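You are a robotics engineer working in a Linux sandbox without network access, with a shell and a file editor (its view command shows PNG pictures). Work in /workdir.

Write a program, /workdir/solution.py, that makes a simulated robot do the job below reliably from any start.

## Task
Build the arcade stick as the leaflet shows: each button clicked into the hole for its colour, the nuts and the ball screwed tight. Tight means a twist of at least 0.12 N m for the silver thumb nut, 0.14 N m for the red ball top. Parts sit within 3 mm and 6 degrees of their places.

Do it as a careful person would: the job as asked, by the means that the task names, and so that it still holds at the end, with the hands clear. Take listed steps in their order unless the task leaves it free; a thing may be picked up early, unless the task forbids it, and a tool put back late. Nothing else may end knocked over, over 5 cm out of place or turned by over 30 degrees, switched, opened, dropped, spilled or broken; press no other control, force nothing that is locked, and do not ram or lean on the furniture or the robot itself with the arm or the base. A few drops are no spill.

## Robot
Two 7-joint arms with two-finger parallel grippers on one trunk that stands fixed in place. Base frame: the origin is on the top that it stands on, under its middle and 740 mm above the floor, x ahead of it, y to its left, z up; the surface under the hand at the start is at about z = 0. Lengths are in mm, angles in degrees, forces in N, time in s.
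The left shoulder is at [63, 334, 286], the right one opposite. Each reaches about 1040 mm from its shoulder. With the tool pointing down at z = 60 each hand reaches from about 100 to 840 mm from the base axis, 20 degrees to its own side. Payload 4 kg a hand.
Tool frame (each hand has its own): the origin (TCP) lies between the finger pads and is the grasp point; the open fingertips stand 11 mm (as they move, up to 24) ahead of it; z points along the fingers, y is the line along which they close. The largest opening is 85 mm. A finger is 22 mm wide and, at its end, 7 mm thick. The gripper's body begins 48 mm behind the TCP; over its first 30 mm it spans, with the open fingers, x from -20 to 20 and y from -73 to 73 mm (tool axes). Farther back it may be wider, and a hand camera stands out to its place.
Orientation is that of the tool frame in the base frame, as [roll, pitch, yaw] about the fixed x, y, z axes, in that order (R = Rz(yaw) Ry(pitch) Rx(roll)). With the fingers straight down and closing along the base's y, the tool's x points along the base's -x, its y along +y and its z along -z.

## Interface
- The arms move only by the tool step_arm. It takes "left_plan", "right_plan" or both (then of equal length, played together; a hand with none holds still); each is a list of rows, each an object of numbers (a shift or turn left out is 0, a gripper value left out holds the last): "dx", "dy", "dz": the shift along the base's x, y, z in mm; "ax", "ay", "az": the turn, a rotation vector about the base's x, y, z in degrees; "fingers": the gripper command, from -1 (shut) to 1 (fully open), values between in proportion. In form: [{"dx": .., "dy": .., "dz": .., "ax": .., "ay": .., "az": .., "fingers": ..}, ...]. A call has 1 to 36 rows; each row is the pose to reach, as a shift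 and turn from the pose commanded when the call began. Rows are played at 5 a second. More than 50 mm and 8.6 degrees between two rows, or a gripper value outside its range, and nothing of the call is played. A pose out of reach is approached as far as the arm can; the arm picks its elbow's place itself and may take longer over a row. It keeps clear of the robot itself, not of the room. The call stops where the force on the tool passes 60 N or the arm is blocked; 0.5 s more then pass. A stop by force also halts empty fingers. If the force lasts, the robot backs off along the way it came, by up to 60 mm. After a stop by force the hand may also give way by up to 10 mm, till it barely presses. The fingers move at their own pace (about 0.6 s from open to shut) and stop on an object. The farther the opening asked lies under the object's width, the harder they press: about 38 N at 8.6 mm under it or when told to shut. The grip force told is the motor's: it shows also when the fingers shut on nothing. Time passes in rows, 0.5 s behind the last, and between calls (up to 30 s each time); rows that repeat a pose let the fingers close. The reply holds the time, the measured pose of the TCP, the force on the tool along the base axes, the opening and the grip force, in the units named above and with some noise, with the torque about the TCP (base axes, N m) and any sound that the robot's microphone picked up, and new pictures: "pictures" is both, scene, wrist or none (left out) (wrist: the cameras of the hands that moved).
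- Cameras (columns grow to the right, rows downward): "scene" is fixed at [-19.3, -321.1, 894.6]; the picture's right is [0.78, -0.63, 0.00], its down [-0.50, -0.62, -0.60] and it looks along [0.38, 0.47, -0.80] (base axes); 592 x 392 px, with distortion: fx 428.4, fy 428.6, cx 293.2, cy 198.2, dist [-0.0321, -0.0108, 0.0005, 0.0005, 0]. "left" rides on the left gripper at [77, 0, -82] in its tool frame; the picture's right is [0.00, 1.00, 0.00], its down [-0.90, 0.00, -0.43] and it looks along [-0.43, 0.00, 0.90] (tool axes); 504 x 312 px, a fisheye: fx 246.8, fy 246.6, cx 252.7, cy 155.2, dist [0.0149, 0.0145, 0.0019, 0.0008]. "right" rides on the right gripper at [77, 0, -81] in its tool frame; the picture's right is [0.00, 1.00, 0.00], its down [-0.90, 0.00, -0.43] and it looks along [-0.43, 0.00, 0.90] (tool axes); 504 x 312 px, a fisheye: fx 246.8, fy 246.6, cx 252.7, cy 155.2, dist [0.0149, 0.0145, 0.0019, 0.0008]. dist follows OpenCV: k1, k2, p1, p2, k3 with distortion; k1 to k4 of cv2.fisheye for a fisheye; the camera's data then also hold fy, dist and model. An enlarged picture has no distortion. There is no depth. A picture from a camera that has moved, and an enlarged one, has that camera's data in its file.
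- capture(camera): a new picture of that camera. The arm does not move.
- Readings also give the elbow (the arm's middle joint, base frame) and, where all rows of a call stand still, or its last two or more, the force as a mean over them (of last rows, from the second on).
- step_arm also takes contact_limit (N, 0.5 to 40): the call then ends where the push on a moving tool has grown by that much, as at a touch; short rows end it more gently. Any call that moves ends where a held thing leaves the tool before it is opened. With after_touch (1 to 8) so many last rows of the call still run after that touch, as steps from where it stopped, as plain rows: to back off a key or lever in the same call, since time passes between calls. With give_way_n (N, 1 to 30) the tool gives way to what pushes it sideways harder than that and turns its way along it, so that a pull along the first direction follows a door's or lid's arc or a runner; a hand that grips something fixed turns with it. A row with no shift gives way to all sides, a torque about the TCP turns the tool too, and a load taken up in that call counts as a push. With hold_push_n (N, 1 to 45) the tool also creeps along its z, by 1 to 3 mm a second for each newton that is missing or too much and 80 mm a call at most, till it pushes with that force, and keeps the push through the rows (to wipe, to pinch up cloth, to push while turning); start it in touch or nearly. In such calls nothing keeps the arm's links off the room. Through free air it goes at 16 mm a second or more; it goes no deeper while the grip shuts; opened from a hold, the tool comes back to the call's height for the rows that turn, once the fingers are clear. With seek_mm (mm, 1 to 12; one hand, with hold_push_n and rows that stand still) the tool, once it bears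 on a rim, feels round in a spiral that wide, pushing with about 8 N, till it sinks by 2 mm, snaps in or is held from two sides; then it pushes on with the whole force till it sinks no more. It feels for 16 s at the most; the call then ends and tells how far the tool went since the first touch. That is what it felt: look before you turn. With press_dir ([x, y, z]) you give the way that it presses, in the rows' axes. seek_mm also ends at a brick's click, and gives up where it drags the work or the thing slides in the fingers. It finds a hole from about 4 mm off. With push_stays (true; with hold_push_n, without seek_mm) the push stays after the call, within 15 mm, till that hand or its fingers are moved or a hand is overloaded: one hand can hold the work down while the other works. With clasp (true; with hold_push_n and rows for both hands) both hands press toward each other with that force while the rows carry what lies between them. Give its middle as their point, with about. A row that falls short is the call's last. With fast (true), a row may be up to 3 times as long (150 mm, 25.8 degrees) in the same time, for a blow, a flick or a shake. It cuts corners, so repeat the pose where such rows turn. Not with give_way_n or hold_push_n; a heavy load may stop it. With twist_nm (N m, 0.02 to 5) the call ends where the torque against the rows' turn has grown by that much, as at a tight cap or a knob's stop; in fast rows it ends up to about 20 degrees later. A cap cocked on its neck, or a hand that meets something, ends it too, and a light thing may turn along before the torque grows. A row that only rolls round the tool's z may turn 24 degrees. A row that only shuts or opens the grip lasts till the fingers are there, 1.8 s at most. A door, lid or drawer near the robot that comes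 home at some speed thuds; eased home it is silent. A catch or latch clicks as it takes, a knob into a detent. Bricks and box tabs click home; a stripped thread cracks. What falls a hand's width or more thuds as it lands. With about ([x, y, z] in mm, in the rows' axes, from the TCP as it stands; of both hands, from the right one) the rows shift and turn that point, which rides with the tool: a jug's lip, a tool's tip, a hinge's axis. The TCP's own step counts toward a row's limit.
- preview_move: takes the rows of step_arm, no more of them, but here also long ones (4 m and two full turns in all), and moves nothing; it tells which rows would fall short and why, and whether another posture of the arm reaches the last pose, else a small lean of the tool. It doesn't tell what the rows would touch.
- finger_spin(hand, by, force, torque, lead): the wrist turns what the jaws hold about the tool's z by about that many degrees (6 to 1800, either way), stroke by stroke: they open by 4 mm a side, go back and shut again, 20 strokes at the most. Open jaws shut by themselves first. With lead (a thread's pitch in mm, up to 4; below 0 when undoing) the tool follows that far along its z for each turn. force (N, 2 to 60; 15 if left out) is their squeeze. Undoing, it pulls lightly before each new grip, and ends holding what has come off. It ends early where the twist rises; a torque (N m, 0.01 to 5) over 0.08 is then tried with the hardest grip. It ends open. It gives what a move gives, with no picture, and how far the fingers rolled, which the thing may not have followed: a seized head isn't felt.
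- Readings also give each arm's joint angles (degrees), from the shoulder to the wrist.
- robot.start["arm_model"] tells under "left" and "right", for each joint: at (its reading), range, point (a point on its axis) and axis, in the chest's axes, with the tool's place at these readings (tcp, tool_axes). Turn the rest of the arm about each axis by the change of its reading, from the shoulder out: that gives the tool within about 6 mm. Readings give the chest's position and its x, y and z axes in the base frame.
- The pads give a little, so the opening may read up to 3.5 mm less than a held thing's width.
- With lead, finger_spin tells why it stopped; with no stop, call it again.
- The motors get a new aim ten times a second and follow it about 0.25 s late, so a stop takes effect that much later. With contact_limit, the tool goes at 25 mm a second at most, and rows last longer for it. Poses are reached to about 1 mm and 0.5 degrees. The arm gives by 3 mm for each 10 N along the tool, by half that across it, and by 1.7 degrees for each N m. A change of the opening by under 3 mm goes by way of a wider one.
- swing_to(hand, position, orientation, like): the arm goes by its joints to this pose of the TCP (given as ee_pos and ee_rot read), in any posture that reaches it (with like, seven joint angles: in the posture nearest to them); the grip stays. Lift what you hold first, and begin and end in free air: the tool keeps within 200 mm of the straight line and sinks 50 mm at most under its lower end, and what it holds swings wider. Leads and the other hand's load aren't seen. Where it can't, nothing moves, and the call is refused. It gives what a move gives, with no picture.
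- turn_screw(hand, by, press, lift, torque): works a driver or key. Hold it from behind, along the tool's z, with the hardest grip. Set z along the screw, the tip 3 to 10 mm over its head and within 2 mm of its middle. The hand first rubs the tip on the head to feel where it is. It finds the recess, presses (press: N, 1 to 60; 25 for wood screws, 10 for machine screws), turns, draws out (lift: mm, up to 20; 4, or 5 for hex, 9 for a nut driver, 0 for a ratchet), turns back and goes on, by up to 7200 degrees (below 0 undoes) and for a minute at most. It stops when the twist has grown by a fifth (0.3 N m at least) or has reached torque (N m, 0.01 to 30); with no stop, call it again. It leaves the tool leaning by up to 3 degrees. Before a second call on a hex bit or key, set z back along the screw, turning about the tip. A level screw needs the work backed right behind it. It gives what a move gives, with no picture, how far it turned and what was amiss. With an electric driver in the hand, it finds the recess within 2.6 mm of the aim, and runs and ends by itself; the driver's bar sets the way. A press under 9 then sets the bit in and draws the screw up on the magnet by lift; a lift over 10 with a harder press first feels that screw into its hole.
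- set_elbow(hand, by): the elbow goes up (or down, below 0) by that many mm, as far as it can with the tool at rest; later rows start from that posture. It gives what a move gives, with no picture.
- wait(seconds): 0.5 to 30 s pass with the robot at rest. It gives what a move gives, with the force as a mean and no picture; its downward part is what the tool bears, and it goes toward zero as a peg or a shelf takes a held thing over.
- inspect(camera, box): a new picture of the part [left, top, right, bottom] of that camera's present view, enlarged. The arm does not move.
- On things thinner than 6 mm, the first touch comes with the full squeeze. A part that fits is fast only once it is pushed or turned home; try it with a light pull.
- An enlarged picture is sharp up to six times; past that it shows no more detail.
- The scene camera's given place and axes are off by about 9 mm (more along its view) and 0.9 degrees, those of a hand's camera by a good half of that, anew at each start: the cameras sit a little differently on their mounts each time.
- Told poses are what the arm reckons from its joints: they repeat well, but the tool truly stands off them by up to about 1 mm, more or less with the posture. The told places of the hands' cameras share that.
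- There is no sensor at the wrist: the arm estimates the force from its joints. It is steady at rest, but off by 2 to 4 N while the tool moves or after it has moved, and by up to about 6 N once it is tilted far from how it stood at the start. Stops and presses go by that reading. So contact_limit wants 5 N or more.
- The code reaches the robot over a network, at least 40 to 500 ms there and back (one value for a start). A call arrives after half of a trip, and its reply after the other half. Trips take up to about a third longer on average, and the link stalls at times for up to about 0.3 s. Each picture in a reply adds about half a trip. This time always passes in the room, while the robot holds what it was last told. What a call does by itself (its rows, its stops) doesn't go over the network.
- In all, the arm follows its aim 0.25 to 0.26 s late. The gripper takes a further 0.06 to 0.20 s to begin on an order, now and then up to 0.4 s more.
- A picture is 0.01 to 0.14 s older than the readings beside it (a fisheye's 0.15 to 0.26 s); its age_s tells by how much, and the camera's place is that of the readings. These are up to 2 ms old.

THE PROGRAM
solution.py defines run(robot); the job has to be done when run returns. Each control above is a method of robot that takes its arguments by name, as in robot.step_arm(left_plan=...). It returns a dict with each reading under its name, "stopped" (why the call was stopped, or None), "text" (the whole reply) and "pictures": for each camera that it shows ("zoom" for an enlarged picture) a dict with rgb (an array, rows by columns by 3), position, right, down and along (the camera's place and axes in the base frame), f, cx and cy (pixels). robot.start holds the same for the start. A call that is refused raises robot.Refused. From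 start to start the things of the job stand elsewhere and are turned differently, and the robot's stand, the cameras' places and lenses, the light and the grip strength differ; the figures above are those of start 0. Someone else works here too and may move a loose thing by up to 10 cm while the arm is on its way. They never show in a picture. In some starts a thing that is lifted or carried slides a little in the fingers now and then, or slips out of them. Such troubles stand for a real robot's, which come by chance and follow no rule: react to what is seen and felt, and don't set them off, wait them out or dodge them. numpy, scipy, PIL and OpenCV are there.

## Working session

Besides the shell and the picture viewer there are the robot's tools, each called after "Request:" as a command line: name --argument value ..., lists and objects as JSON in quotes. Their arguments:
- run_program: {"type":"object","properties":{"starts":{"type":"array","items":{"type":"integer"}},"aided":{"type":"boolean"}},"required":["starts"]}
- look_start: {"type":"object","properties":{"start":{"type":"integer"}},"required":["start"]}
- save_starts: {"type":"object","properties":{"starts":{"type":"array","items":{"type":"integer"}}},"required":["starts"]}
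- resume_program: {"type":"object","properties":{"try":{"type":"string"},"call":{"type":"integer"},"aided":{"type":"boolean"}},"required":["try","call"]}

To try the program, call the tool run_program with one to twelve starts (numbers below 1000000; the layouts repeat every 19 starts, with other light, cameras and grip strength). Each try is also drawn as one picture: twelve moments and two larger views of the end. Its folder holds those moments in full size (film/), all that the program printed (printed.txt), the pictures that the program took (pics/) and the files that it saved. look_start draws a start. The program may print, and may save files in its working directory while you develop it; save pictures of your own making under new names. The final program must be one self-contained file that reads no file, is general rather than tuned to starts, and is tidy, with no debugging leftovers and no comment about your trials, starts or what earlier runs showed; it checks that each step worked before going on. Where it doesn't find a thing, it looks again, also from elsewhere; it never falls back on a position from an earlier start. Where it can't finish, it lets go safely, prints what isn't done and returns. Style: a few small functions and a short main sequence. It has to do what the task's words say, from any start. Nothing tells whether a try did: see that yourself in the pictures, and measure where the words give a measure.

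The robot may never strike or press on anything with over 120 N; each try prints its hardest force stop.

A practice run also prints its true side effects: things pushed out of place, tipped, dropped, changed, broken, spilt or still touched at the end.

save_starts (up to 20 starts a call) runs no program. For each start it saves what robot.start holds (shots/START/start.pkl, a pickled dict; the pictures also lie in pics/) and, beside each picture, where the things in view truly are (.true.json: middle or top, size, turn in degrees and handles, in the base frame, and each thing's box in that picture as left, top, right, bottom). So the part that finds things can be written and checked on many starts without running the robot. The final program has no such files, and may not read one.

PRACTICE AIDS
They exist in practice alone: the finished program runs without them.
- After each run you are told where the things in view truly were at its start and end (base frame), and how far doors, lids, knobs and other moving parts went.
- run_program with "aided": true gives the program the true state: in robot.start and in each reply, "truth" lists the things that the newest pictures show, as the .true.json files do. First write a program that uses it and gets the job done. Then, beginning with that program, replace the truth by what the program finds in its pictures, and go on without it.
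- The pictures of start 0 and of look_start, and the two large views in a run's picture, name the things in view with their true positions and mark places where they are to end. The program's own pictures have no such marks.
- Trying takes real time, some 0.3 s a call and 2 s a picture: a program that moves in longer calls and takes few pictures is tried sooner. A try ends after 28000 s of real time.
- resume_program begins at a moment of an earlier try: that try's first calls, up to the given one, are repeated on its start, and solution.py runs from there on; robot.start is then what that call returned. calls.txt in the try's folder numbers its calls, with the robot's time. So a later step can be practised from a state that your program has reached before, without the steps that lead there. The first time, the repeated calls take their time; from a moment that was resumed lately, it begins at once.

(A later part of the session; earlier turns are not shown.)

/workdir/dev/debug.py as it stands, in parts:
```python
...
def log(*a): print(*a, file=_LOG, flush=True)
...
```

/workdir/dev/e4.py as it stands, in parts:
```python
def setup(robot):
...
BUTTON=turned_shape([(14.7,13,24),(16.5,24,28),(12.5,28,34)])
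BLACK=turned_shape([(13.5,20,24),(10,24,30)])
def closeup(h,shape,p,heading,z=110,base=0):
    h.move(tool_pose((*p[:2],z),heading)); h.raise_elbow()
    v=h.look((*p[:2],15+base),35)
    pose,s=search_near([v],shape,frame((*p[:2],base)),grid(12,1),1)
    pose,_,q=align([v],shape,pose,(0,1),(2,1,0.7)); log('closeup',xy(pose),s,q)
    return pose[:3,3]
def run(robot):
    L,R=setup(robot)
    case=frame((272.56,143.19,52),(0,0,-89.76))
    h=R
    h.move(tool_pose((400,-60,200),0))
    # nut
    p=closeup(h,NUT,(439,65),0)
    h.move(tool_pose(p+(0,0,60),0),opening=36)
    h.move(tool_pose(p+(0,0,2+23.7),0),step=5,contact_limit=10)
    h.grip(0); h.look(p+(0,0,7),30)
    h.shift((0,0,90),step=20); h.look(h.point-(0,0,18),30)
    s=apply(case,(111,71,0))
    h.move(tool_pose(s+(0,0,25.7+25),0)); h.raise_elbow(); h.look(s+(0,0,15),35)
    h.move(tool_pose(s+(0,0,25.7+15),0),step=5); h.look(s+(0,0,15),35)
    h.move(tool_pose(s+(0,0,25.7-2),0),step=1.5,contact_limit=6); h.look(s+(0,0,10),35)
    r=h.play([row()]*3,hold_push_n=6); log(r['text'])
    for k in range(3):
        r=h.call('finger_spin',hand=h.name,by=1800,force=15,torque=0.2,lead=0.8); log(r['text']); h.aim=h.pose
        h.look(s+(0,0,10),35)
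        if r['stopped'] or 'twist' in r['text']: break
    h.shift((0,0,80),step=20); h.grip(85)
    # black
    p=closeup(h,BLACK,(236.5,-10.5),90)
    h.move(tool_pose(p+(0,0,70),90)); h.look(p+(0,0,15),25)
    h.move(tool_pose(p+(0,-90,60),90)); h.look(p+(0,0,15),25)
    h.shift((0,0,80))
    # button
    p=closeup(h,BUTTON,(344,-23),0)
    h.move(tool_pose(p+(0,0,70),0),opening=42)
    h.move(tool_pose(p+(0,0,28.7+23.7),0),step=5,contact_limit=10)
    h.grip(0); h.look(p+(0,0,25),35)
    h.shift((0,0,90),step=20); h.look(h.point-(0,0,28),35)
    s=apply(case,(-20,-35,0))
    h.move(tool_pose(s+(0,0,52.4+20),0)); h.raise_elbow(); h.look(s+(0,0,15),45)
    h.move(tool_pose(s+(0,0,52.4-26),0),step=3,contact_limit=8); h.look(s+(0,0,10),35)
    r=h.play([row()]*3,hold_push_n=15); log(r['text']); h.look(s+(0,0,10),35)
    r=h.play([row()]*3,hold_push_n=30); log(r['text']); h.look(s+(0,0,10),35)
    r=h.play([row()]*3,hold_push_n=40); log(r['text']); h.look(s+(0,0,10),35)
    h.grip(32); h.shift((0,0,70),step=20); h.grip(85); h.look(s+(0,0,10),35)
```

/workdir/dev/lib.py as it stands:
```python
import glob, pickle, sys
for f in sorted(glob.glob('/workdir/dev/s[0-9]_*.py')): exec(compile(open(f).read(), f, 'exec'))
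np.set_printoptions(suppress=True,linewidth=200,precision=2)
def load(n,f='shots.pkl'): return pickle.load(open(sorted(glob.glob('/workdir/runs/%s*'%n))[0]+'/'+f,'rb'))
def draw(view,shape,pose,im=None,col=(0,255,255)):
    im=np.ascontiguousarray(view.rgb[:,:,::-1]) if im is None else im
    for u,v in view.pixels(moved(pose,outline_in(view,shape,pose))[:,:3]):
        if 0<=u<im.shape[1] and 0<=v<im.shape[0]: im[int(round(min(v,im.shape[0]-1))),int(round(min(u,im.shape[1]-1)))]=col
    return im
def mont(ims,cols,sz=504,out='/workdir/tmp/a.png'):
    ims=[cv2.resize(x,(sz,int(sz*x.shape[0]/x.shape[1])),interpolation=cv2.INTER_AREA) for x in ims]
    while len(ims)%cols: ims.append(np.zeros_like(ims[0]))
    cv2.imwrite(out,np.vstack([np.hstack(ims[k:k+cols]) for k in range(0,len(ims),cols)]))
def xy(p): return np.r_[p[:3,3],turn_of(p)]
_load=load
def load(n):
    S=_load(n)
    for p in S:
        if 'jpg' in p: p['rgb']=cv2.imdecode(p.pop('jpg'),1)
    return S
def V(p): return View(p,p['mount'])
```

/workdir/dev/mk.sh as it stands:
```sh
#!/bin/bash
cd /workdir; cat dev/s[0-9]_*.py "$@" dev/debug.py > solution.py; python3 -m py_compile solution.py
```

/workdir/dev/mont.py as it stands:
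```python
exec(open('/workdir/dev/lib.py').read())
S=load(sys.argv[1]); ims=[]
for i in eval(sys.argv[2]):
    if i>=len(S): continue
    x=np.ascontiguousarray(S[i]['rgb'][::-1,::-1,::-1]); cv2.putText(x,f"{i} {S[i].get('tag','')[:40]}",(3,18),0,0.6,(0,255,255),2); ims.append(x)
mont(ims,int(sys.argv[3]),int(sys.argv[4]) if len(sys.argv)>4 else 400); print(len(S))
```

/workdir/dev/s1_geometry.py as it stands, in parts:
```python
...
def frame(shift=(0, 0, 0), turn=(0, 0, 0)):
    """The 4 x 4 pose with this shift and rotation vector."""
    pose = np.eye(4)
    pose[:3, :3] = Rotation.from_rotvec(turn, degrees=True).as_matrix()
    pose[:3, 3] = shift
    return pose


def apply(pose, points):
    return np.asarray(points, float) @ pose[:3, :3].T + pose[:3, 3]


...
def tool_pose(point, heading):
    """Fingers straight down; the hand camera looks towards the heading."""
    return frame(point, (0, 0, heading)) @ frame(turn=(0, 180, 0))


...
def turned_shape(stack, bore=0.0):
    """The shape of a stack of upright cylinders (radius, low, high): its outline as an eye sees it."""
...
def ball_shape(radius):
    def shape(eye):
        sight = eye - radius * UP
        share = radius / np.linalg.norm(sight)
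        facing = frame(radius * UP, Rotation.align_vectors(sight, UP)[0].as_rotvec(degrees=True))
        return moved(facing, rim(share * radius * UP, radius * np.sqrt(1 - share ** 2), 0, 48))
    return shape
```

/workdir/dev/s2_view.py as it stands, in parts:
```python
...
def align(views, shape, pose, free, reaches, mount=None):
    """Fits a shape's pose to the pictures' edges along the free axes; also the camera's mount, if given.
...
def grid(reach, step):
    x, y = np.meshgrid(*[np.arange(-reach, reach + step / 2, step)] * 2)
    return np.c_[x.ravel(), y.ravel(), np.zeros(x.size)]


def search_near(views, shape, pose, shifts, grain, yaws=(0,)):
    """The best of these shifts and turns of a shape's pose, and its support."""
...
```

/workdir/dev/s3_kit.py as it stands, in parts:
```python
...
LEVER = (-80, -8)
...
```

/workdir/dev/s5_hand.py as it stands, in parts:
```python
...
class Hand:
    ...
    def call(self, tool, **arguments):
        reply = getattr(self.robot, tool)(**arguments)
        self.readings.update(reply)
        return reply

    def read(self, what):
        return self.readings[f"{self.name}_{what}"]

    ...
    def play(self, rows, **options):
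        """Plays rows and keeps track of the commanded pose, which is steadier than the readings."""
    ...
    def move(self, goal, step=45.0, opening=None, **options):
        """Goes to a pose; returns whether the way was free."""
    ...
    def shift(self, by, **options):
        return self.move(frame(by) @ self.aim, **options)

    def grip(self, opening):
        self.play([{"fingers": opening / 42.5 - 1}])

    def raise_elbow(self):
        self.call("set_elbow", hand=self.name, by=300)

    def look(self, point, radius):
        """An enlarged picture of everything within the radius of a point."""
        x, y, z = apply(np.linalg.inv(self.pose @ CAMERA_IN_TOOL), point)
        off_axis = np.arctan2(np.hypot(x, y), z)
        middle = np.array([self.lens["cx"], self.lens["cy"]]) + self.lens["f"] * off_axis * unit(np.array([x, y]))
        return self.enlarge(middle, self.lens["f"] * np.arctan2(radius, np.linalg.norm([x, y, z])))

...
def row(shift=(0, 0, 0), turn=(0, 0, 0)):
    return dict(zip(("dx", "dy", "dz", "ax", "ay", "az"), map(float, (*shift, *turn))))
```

View /workdir/tmp/a.png

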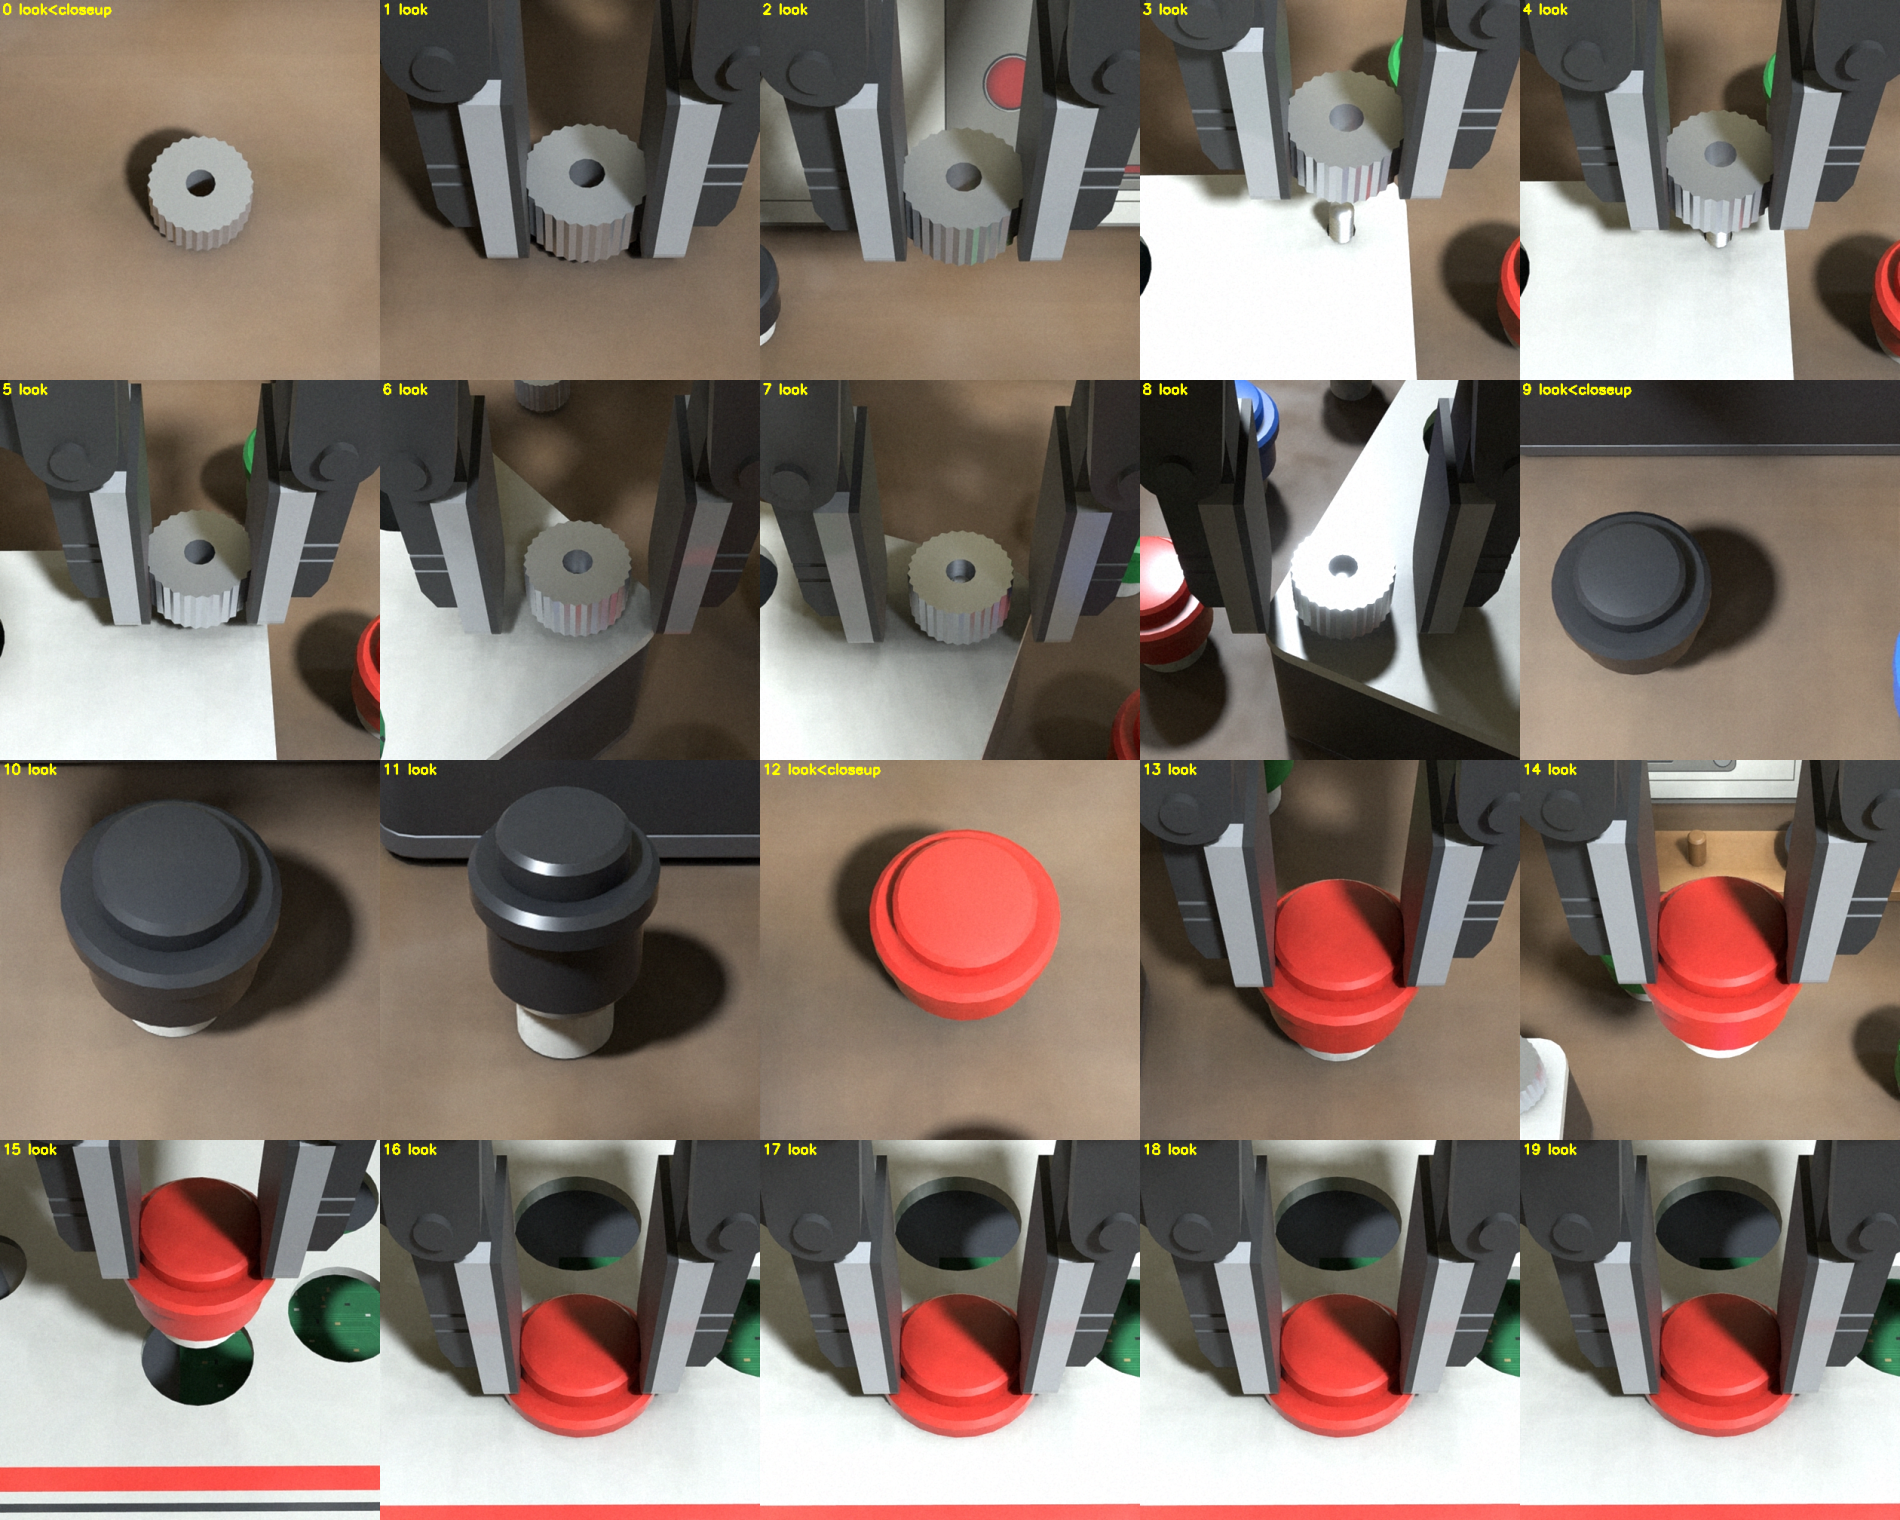

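```bash
cd /workdir; python3 - <<'EOF'
s=open('dev/e4.py').read()
s=s[:s.index('def run(robot)')]
s=s.replace("BLACK=turned_shape([(13.5,20,24),(10,24,30)])","BLACK=turned_shape([(11.7,13,24),(13.5,24,27),(9.5,28,33.3)])\nSLEEVE=turned_shape([(7,0,42)],5); DISC=turned_shape([(19,0,2)],7.5); BALL=ball_shape(17.5)")
s+='''
def run(robot):
    L,R=setup(robot)
    case=frame((272.56,143.19,52),(0,0,-89.76))
    h=R; s=apply(case,(*LEVER,0))
    h.move(tool_pose((300,-100,200),0))
    p=closeup(h,SLEEVE,(247,-98),0,z=120)
    h.move(tool_pose(p+(0,0,80),0),opening=32)
    h.move(tool_pose(p+(0,0,30+23.7),0),step=5,contact_limit=10)
    h.grip(0); h.look(p+(0,0,25),35)
    h.shift((0,0,120),step=20); h.look(h.point-(0,0,28),35)
    h.move(tool_pose(s+(0,0,53.7+42+15),0)); h.raise_elbow(); h.look(s+(0,0,55),45)
    h.move(tool_pose(s+(0,0,53.7-13-2),0),step=3,contact_limit=6); h.look(s+(0,0,20),35)
    h.grip(25); h.shift((0,0,90),step=20); h.grip(85); h.look(s+(0,0,20),35)
    p=closeup(h,DISC,(464,-70),0,base=14)
    h.move(tool_pose(p+(0,0,60),0),opening=52)
    h.move(tool_pose(p+(0,0,-1+22.3),0),step=5,contact_limit=10)
    h.grip(0); h.look(p,35)
    h.shift((0,0,130),step=20); h.look(h.point-(0,0,22),35)
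    h.move(tool_pose(s+(0,0,21.3+42+15),0)); h.raise_elbow(); h.look(s+(0,0,45),45)
    h.move(tool_pose(s+(0,0,21.3-1),0),step=3,contact_limit=6); h.look(s+(0,0,10),35)
    h.grip(48); h.shift((0,0,90),step=20); h.grip(85); h.look(s+(0,0,20),35)
    p=closeup(h,BALL,(464,-122),0,base=6)
    h.move(tool_pose(p+(0,0,80),0),opening=52)
    h.move(tool_pose(p+(0,0,17.5-8+22.7),0),step=5,contact_limit=10)
    h.grip(0); h.look(p+(0,0,17),35)
    h.shift((0,0,130),step=20); h.look(h.point-(0,0,15),35)
    h.move(tool_pose(s+(0,0,32.2+42+10),0)); h.raise_elbow(); h.look(s+(0,0,45),45)
    h.move(tool_pose(s+(0,0,32.2+28),0),step=1.5,contact_limit=6); h.look(s+(0,0,40),35)
    r=h.play([row()]*3,hold_push_n=6)
    for k in range(4):
        r=h.call('finger_spin',hand=h.name,by=1800,force=15,torque=0.22,lead=1.0); log(r['text']); h.aim=h.pose
        h.look(s+(0,0,40),35)
        if r['stopped']: break
    h.grip(0)
    for k in range(6):
        h.play([row(turn=(0,0,-1.5))]*3); log(h.read('torque'),h.read('ee_rot'))
        if abs(h.read('torque')[2])>0.3: break
    h.grip(50)
    h.shift((0,0,80),step=20); h.grip(85); h.look(s+(0,0,40),35)
'''
open('dev/e5.py','w').write(s)
EOF
dev/mk.sh dev/e5.py
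cat > tmp/t1.py <<'EOF'
exec(open('/workdir/dev/lib.py').read())
S=load('012')
ims=[]
B=turned_shape([(8,0,8),(11.7,13,24),(13.5,24,26.7),(9.5,28,33.2)])
vs=[V(S[i]) for i in (9,10,11)]
pose,s=search_near(vs,B,frame((230,-18,0)),grid(15,1),1); print(xy(pose),s)
pose,_,q=align(vs,B,pose,(0,1,2),(2,1,0.5)); print(xy(pose),q)
ims+=[draw(v,B,pose)[::-1,::-1] for v in vs]
B=turned_shape([(11,0,8),(14.7,13,24),(16.5,24,26.7),(12.5,28,33.2)])
vs=[V(S[i]) for i in (12,13)]
pose,_,q=align(vs,B,frame((343.6,-23.4,0)),(0,1,2),(2,1,0.5)); print(xy(pose),q)
ims+=[draw(v,B,pose)[::-1,::-1] for v in vs]
B=turned_shape([(9.8,0,13)],2.75)
vs=[V(S[i]) for i in (0,1)]
pose,_,q=align(vs,B,frame((439.6,65,0)),(0,1,2),(2,1,0.5)); print(xy(pose),q)
ims+=[draw(v,B,pose)[::-1,::-1] for v in vs[1:]]
mont(ims,3,504)
EOF
python3 tmp/t1.py
```

```text
[220. -22.   0.   0.   0.   0.] 0.6839005422993081
[220.55 -20.04  -2.59   0.     0.     0.  ] 0.6153846153846154
[344.64 -23.51  -2.28   0.     0.     0.  ] 0.7633928571428571
[439.78  64.95  -1.13   0.     0.     0.  ] 0.6111111111111112
```

View /workdir/tmp/a.png

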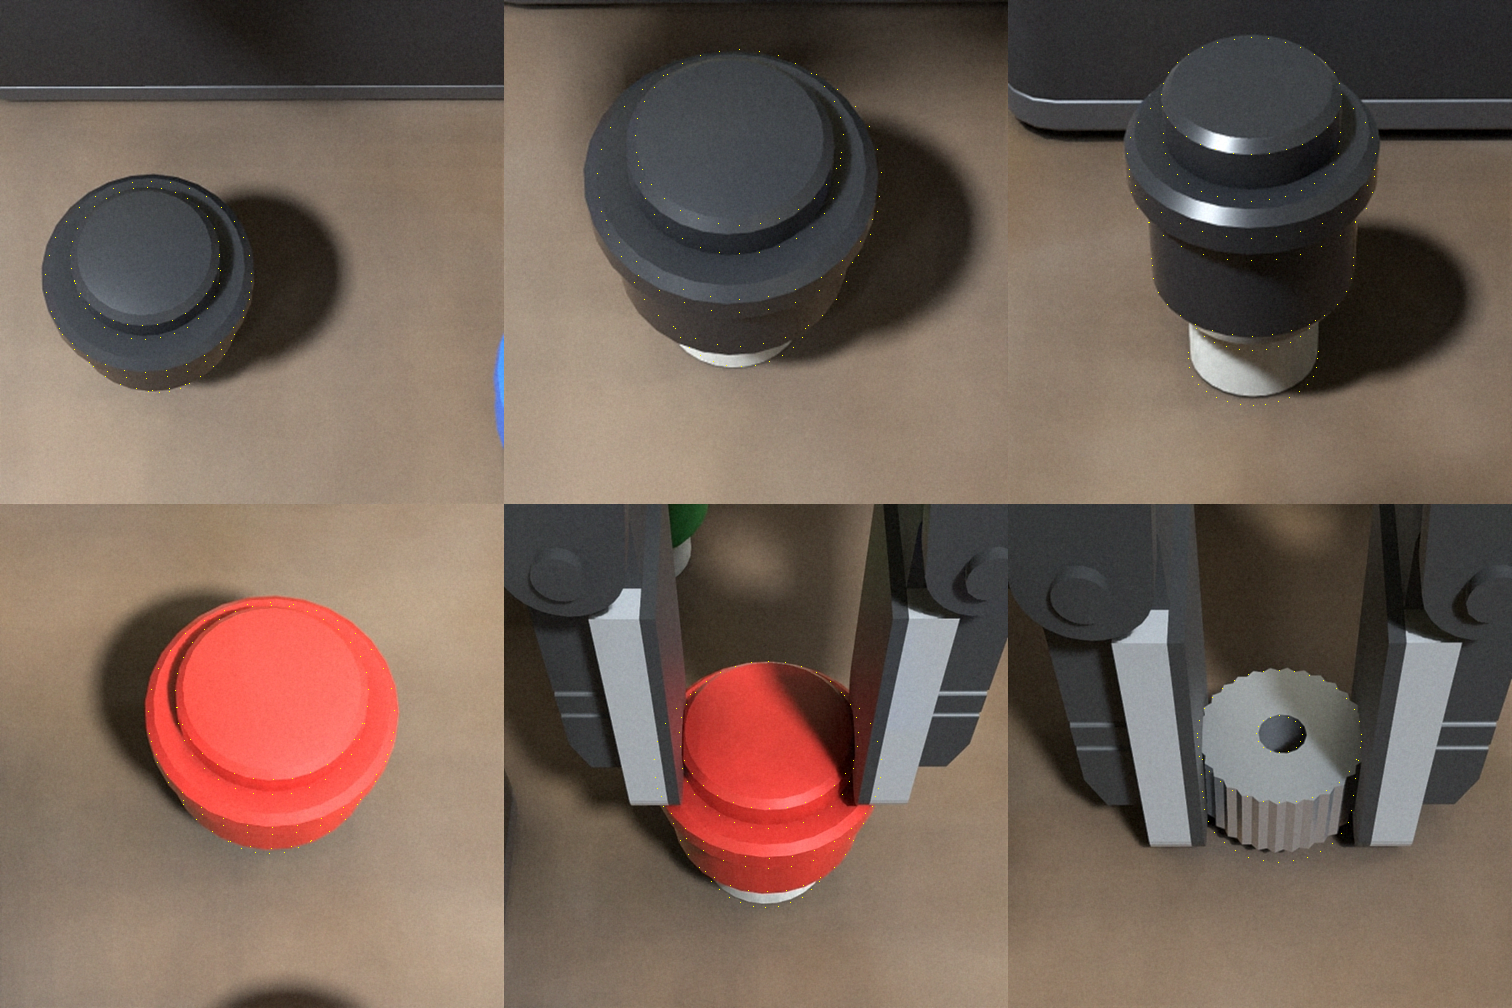

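Request:
resume_program --try "011_start0" --call 92

```text
start 0: the program ran to its end; ended at 391 s after 67 calls; force stops 0; side effects: none; picture: runs/013_start0/film.png
truly, at the start (base frame, mm): arcade stick case middle [272.0, 144.0, 47.0], turned -90.0 degrees; button panel middle [327.0, 384.0, 16.0], turned 0.0 degrees; lever sleeve middle [247.0, -98.0, 21.0], turned 10.0 degrees; dust disc middle [464.0, -70.0, 15.0], turned -90.0 degrees; silver thumb nut middle [489.0, 394.0, 7.0], turned -120.0 degrees; silver thumb nut middle [445.0, 256.0, 7.0], turned -66.0 degrees; silver thumb nut middle [420.0, 138.0, 7.0], turned 25.0 degrees; silver thumb nut middle [439.0, 65.0, 7.0], turned 164.0 degrees; red arcade button middle [344.0, -23.0, 17.0], turned -16.0 degrees; red arcade button middle [106.0, -22.0, 17.0], turned -165.0 degrees; yellow arcade button middle [159.0, -95.0, 17.0], turned -28.0 degrees; yellow arcade button middle [521.0, -184.0, 17.0], turned 141.0 degrees; green arcade button middle [412.0, 2.0, 17.0], turned -86.0 degrees; green arcade button middle [366.0, -99.0, 17.0], turned -173.0 degrees; blue arcade button middle [281.0, -35.0, 17.0], turned -69.0 degrees; blue arcade button middle [112.0, 79.0, 17.0], turned -4.0 degrees
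truly, at the end (base frame, mm): arcade stick case middle [272.0, 144.0, 47.0], turned -90.0 degrees; button panel middle [273.0, 144.0, 50.0], turned -90.0 degrees; lever sleeve middle [264.0, 223.0, 61.0], turned 11.0 degrees; dust disc middle [263.0, 223.0, 53.0], turned -97.0 degrees; silver thumb nut middle [489.0, 394.0, 7.0], turned -120.0 degrees; silver thumb nut middle [445.0, 256.0, 7.0], turned -66.0 degrees; silver thumb nut middle [420.0, 138.0, 7.0], turned 25.0 degrees; silver thumb nut middle [439.0, 65.0, 7.0], turned 164.0 degrees; red arcade button middle [344.0, -23.0, 17.0], turned -16.0 degrees; red arcade button middle [106.0, -22.0, 17.0], turned -165.0 degrees; yellow arcade button middle [159.0, -95.0, 17.0], turned -28.0 degrees; yellow arcade button middle [521.0, -184.0, 17.0], turned 141.0 degrees; green arcade button middle [412.0, 2.0, 17.0], turned -86.0 degrees; green arcade button middle [366.0, -99.0, 17.0], turned -173.0 degrees; blue arcade button middle [281.0, -35.0, 17.0], turned -69.0 degrees; blue arcade button middle [112.0, 79.0, 17.0], turned -4.0 degrees
```

```bash
cd /workdir; cat runs/013_start0/log.txt | cut -c1-260 | grep -v "^left_\|^right_\|^chest\|shot\|^time"; python3 dev/mont.py 013 "range(20)" 5 380
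```

```text
read ok
['stopped', 'text', 'time', 'left_ee_pos', 'left_ee_rot', 'left_force', 'left_torque', 'left_gripper_width', 'left_grip_force', 'left_joint angles', 'left_elbow', 'right_ee_pos', 'right_ee_rot', 'right_force', 'right_torque', 'right_gripper_width', 'right_grip
#1 move r t 137.8 [300.3, -100.1, 200.4] [-179.9, 0.1, -179.7] F [-1.5, -1.0, -1.5] w 85.3 0.1 e [192, -337, 685] j7 116  
#2 move<closeup r t 139.8 [248.4, -98.0, 120.7] [-179.9, 0.1, 180.0] F [-0.1, -0.9, -1.6] w 85.3 0.1 e [224, -297, 672] j7 98  
closeup [247.01 -97.78   0.     0.     0.     0.  ] 0.9140012418850616 0.8602150537634409
#5 move r t 143.2 [247.7, -97.8, 80.3] [180.0, 0.1, 180.0] F [0.1, -1.2, -1.9] w 31.7 0.1 e [185, -220, 672] j7 119  
#6 move r t 144.9 [247.3, -97.8, 54.0] [180.0, 0.1, 180.0] F [-1.6, -1.0, -0.9] w 31.7 0.1 e [202, -197, 659] j7 117  
#7 grip r t 146.1 [247.4, -97.7, 53.9] [180.0, 0.1, 180.0] F [-1.4, -0.7, -1.3] w 13.5 37.2 e [202, -197, 659] j7 117  
#9 move<shift r t 148.3 [247.1, -98.0, 174.4] [180.0, 0.1, 180.0] F [-0.6, -1.1, -0.5] w 13.5 38.0 e [120, -288, 700] j7 125  
#11 move r t 150.8 [264.7, 223.4, 162.0] [180.0, 0.2, 180.0] F [-0.7, -0.5, -1.0] w 13.5 38.6 e [199, -64, 581] j7 104  
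#14 move r t 157.1 [264.6, 223.2, 94.1] [180.0, 0.1, 180.0] F [-1.3, -2.4, 4.9] w 13.5 38.3 e [205, -44, 558] j7 104  
#16 grip r t 158.8 [264.6, 223.1, 94.0] [180.0, 0.1, 180.0] F [-0.9, -0.6, -0.4] w 24.4 0.1 e [205, -44, 558] j7 104  
#17 move<shift r t 160.4 [264.5, 223.1, 180.5] [180.0, 0.1, 180.0] F [-1.0, -2.1, -2.0] w 24.4 0.0 e [196, -69, 586] j7 104  
#18 grip r t 161.7 [264.6, 223.2, 180.4] [180.0, 0.1, 180.0] F [-1.4, -2.1, -1.3] w 85.3 0.0 e [196, -68, 586] j7 104  
#20 move<closeup r t 165.0 [463.5, -70.0, 110.2] [179.8, -0.1, -180.0] F [-0.9, 0.6, -1.5] w 85.3 0.0 e [289, -233, 625] j7 139  
closeup [464.44 -70.65  14.     0.     0.     0.  ] 0.9304219434129544 0.7301587301587301
#23 move r t 168.0 [464.5, -70.7, 74.2] [179.8, -0.1, -180.0] F [-1.5, -1.4, -1.6] w 52.5 0.1 e [307, -223, 610] j7 138  
#24 move r t 170.3 [463.9, -71.0, 35.1] [179.9, -0.1, -180.0] F [-0.8, -0.7, -1.4] w 52.5 0.0 e [326, -212, 590] j7 137  
#25 grip r t 171.4 [463.8, -71.1, 35.1] [179.9, -0.1, -180.0] F [-1.1, -0.7, -1.6] w 38.0 37.7 e [326, -212, 590] j7 137  
#27 move<shift r t 173.5 [464.1, -70.8, 165.5] [179.8, -0.1, 179.9] F [-0.7, -0.7, -2.1] w 38.0 37.6 e [266, -248, 644] j7 140  
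#29 move r t 175.8 [264.2, 223.6, 130.3] [180.0, 0.0, 179.9] F [-0.6, -1.6, -1.4] w 38.0 37.4 e [202, -55, 571] j7 104  
#32 move r t 179.9 [264.3, 224.0, 103.1] [179.8, -0.1, -180.0] F [-1.4, 0.7, -0.2] w 38.0 37.8 e [207, -48, 561] j7 104 stopped in row 13 (right hand): the force on the tool changed by as much as was asked; the commanded pose now  {'stopped in row 13 (right ha
#34 grip r t 180.9 [264.3, 222.3, 102.9] [179.8, -0.1, -180.0] F [-1.2, 0.1, -1.5] w 47.6 0.0 e [207, -49, 562] j7 104  
#35 move<shift r t 182.5 [264.5, 223.4, 193.2] [179.8, -0.1, -180.0] F [-1.7, -0.3, -1.3] w 47.6 0.1 e [198, -73, 589] j7 104  
#36 grip r t 183.7 [264.5, 223.5, 193.1] [179.8, -0.1, -180.0] F [-1.9, -0.2, -1.4] w 85.3 0.0 e [198, -72, 589] j7 104  
#38 move<closeup r t 186.3 [463.5, -122.6, 109.7] [179.8, -0.2, -179.8] F [-1.0, 1.4, -1.1] w 85.3 0.0 e [285, -264, 635] j7 144  
closeup [ 463.02 -127.58    6.      0.      0.      0.  ] 0.9612827202108392 0.7083333333333334
#41 move r t 188.6 [462.6, -127.6, 85.8] [-179.6, 0.3, -179.9] F [0.9, 0.2, -1.8] w 52.5 0.1 e [295, -258, 627] j7 143  
#42 move r t 191.2 [463.3, -127.7, 37.8] [-179.6, 0.3, -179.9] F [-0.7, -1.1, 0.2] w 52.5 0.2 e [323, -244, 603] j7 141  
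#43 grip r t 192.8 [463.4, -127.7, 38.2] [-179.9, 0.0, 179.9] F [-1.6, -0.2, -1.3] w 34.1 37.6 e [324, -247, 603] j7 141  
#45 move<shift r t 194.9 [463.2, -127.9, 168.1] [-180.0, 0.0, 179.8] F [-0.5, -0.6, -3.2] w 34.1 37.6 e [254, -280, 656] j7 145  
#47 move r t 197.4 [264.3, 222.8, 135.2] [-179.8, 0.1, 179.8] F [0.5, -0.5, -2.2] w 34.1 36.8 e [205, -57, 572] j7 103  
#50 move r t 201.1 [263.6, 223.7, 122.3] [-180.0, 0.0, 179.9] F [-1.0, -0.9, -0.9] w 34.3 37.3 e [207, -54, 568] j7 103 stopped in row 11 (right hand): the force on the tool changed by as much as was asked; the commanded pose now  {'stopped in row 11 (right ha
#52  r t 202.3 [263.6, 223.6, 122.3] [-180.0, 0.0, 180.0] F [-2.9, -2.5, 6.9] w 34.3 38.1 e [207, -54, 568] j7 103  
#53  r t 268.2 [264.4, 223.3, 122.1] [179.6, 0.5, -120.3] F [-1.4, 0.4, -1.9] w 50.7 0.0 e [89, -9, 556] j7 -171  {'fingers rolled': 1020.0, 'strokes': 6}
fingers rolled: 1020.0
strokes: 6
#55  r t 327.8 [264.1, 224.0, 120.8] [-179.4, 0.5, -110.4] F [-0.6, -0.4, -1.8] w 50.7 0.0 e [96, -12, 560] j7 -164  {'fingers rolled': 710.0, 'strokes': 5}
fingers rolled: 710.0
strokes: 5
#57  r t 381.2 [263.8, 224.1, 121.1] [179.4, -0.5, 61.6] F [-0.2, -0.7, -2.4] w 51.2 0.1 e [202, -53, 569] j7 -16 the twist at the wrist rose to the torque asked for {'fingers rolled': 424.0, 'strokes': 5}
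fingers rolled: 424.0
strokes: 5
stopped: the twist at the wrist rose to the torque asked for
#59 grip r t 382.5 [263.7, 224.2, 121.2] [179.4, -0.5, 61.7] F [-0.5, -0.5, -2.6] w 33.5 37.8 e [202, -53, 569] j7 -16  
#60  r t 383.6 [263.7, 224.2, 121.2] [179.5, -0.5, 60.6] F [-0.2, -0.8, -1.9] w 33.5 37.8 e [202, -53, 569] j7 -16  
[0.17, -0.07, 0.08] [179.5, -0.5, 60.6]
#61  r t 384.8 [263.7, 224.2, 121.2] [179.5, -0.5, 59.1] F [-0.2, -1.0, -2.2] w 33.5 37.8 e [201, -53, 569] j7 -18  
[0.18, -0.13, 0.2] [179.5, -0.5, 59.1]
#62  r t 386.0 [263.7, 224.2, 121.2] [179.4, -0.5, 57.6] F [-0.5, -0.8, -2.5] w 33.5 37.7 e [200, -52, 570] j7 -19  
[0.29, -0.13, 0.29] [179.4, -0.5, 57.6]
#63  r t 387.1 [263.3, 223.9, 121.5] [179.2, -0.5, 56.7] F [-1.4, -0.9, -2.2] w 33.5 37.6 e [198, -52, 569] j7 -20  
[0.14, -0.27, 0.62] [179.2, -0.5, 56.7]
#64 grip r t 388.3 [263.4, 223.8, 121.4] [179.2, -0.5, 55.7] F [-1.4, -0.5, -1.8] w 49.9 0.3 e [198, -51, 570] j7 -21  
#65 move<shift r t 389.9 [263.5, 223.8, 201.1] [179.2, -0.5, 55.8] F [-0.2, -0.9, -1.5] w 49.9 0.1 e [188, -71, 592] j7 -20  
#66 grip r t 391.1 [263.7, 223.9, 201.4] [179.2, -0.5, 55.7] F [-0.4, -1.1, -1.7] w 85.3 0.0 e [188, -71, 592] j7 -20  
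real 479.77414178848267
21
```

View /workdir/tmp/a.png

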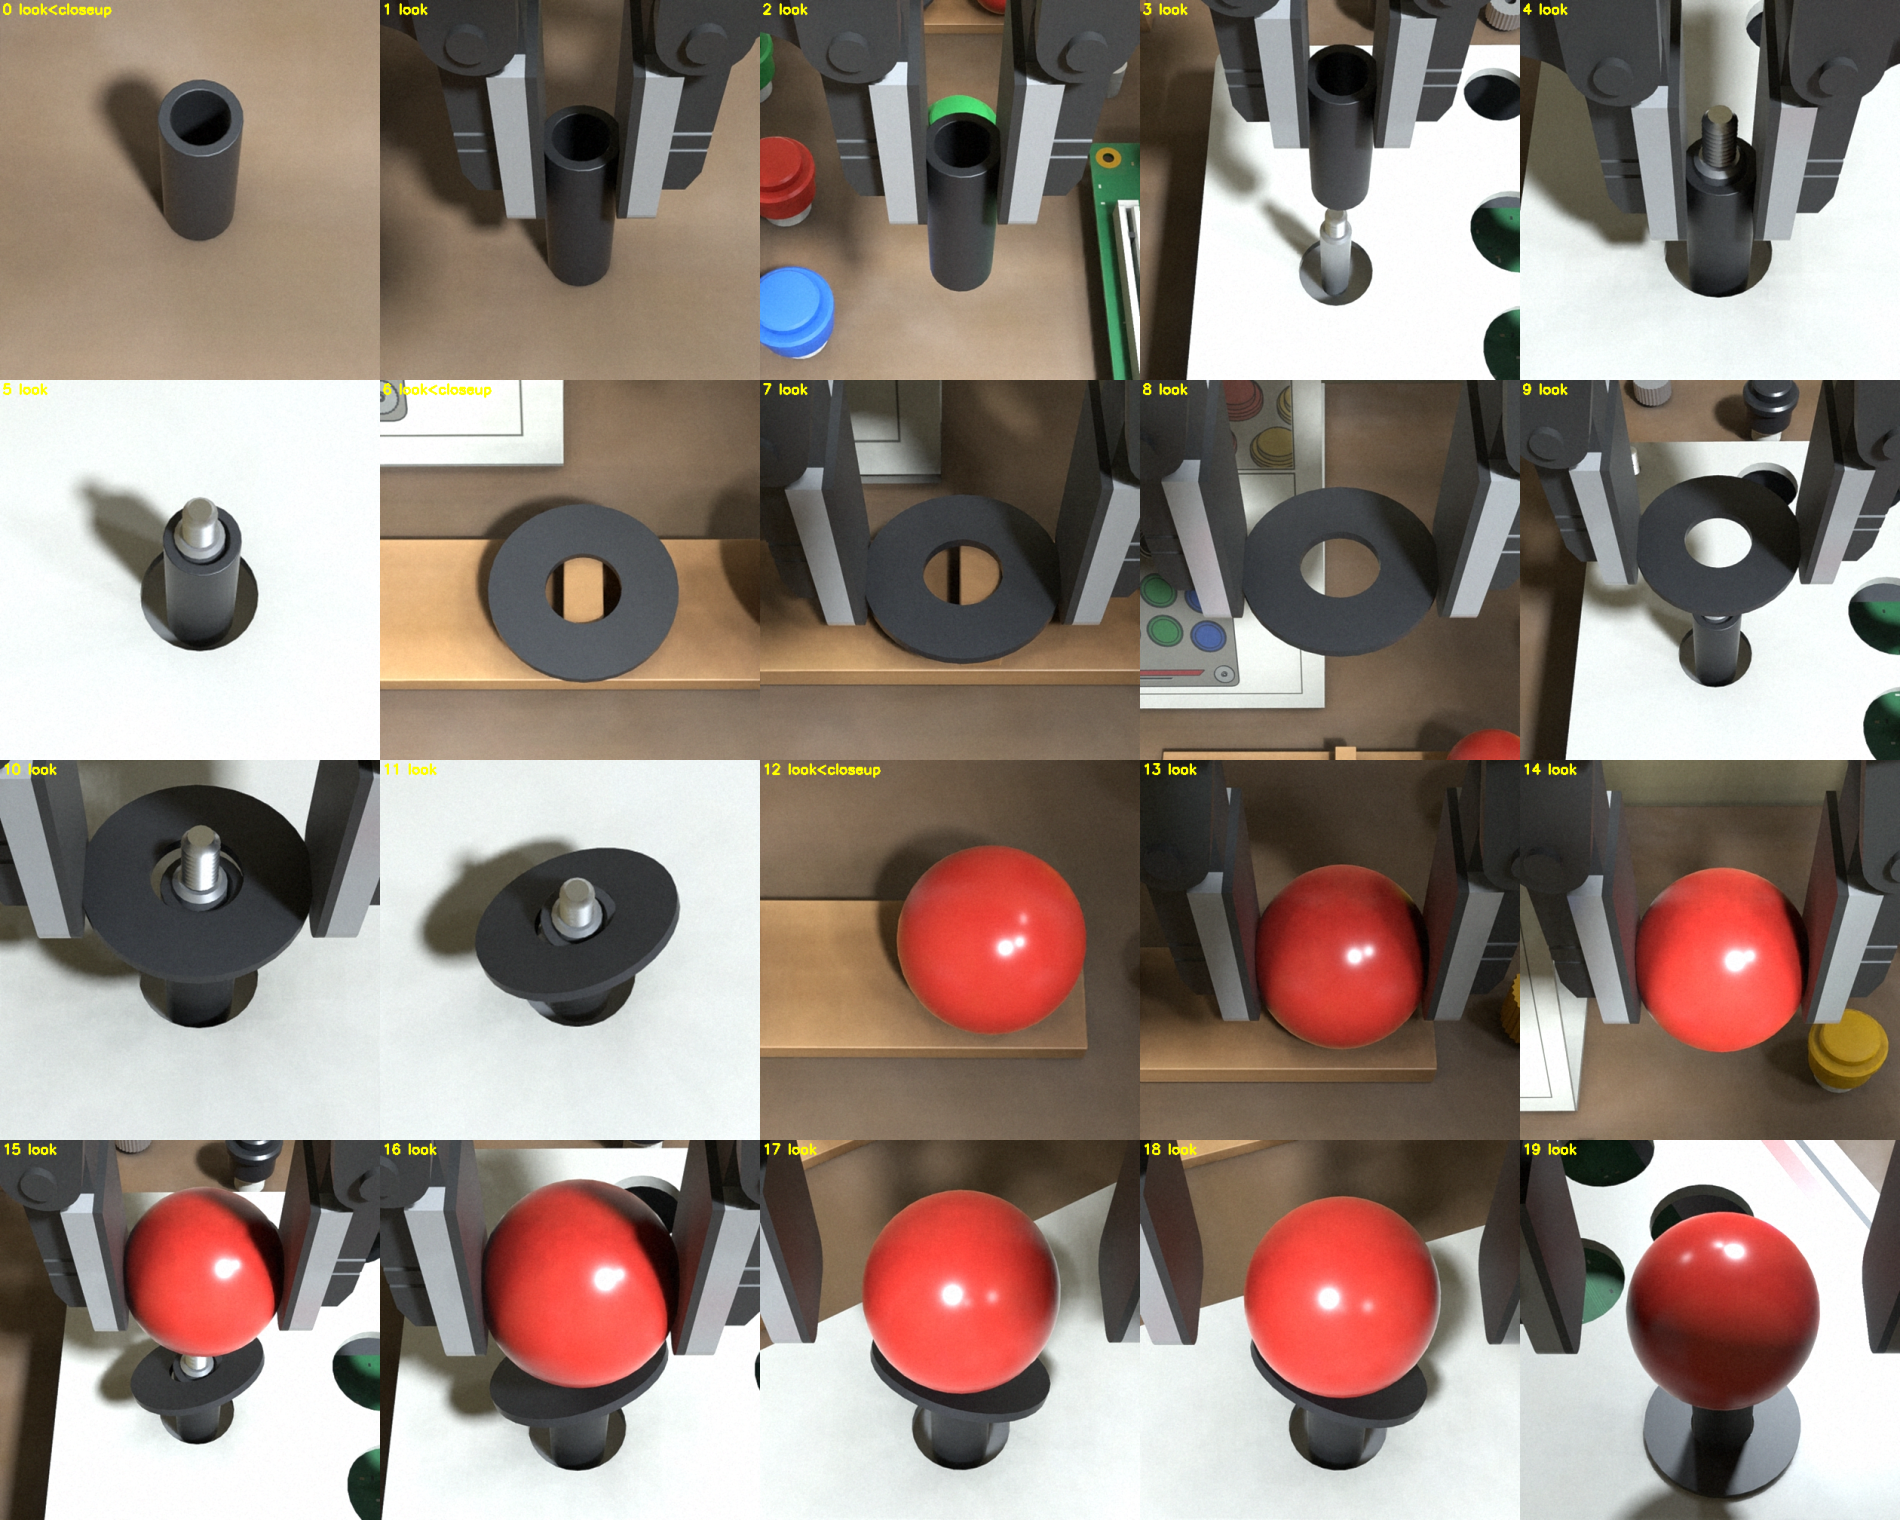

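```bash
cd /workdir; cat > tmp/t1.py <<'EOF'
exec(open('/workdir/dev/lib.py').read())
ims=[]
for k in range(19):
    x=cv2.imread(f'/workdir/shots/{k}/pics/000_scene.png'); cv2.putText(x,str(k),(5,30),0,1,(0,255,255),2); ims.append(x)
mont(ims,4,480)
EOF
python3 tmp/t1.py
```

```text
(no output)
```

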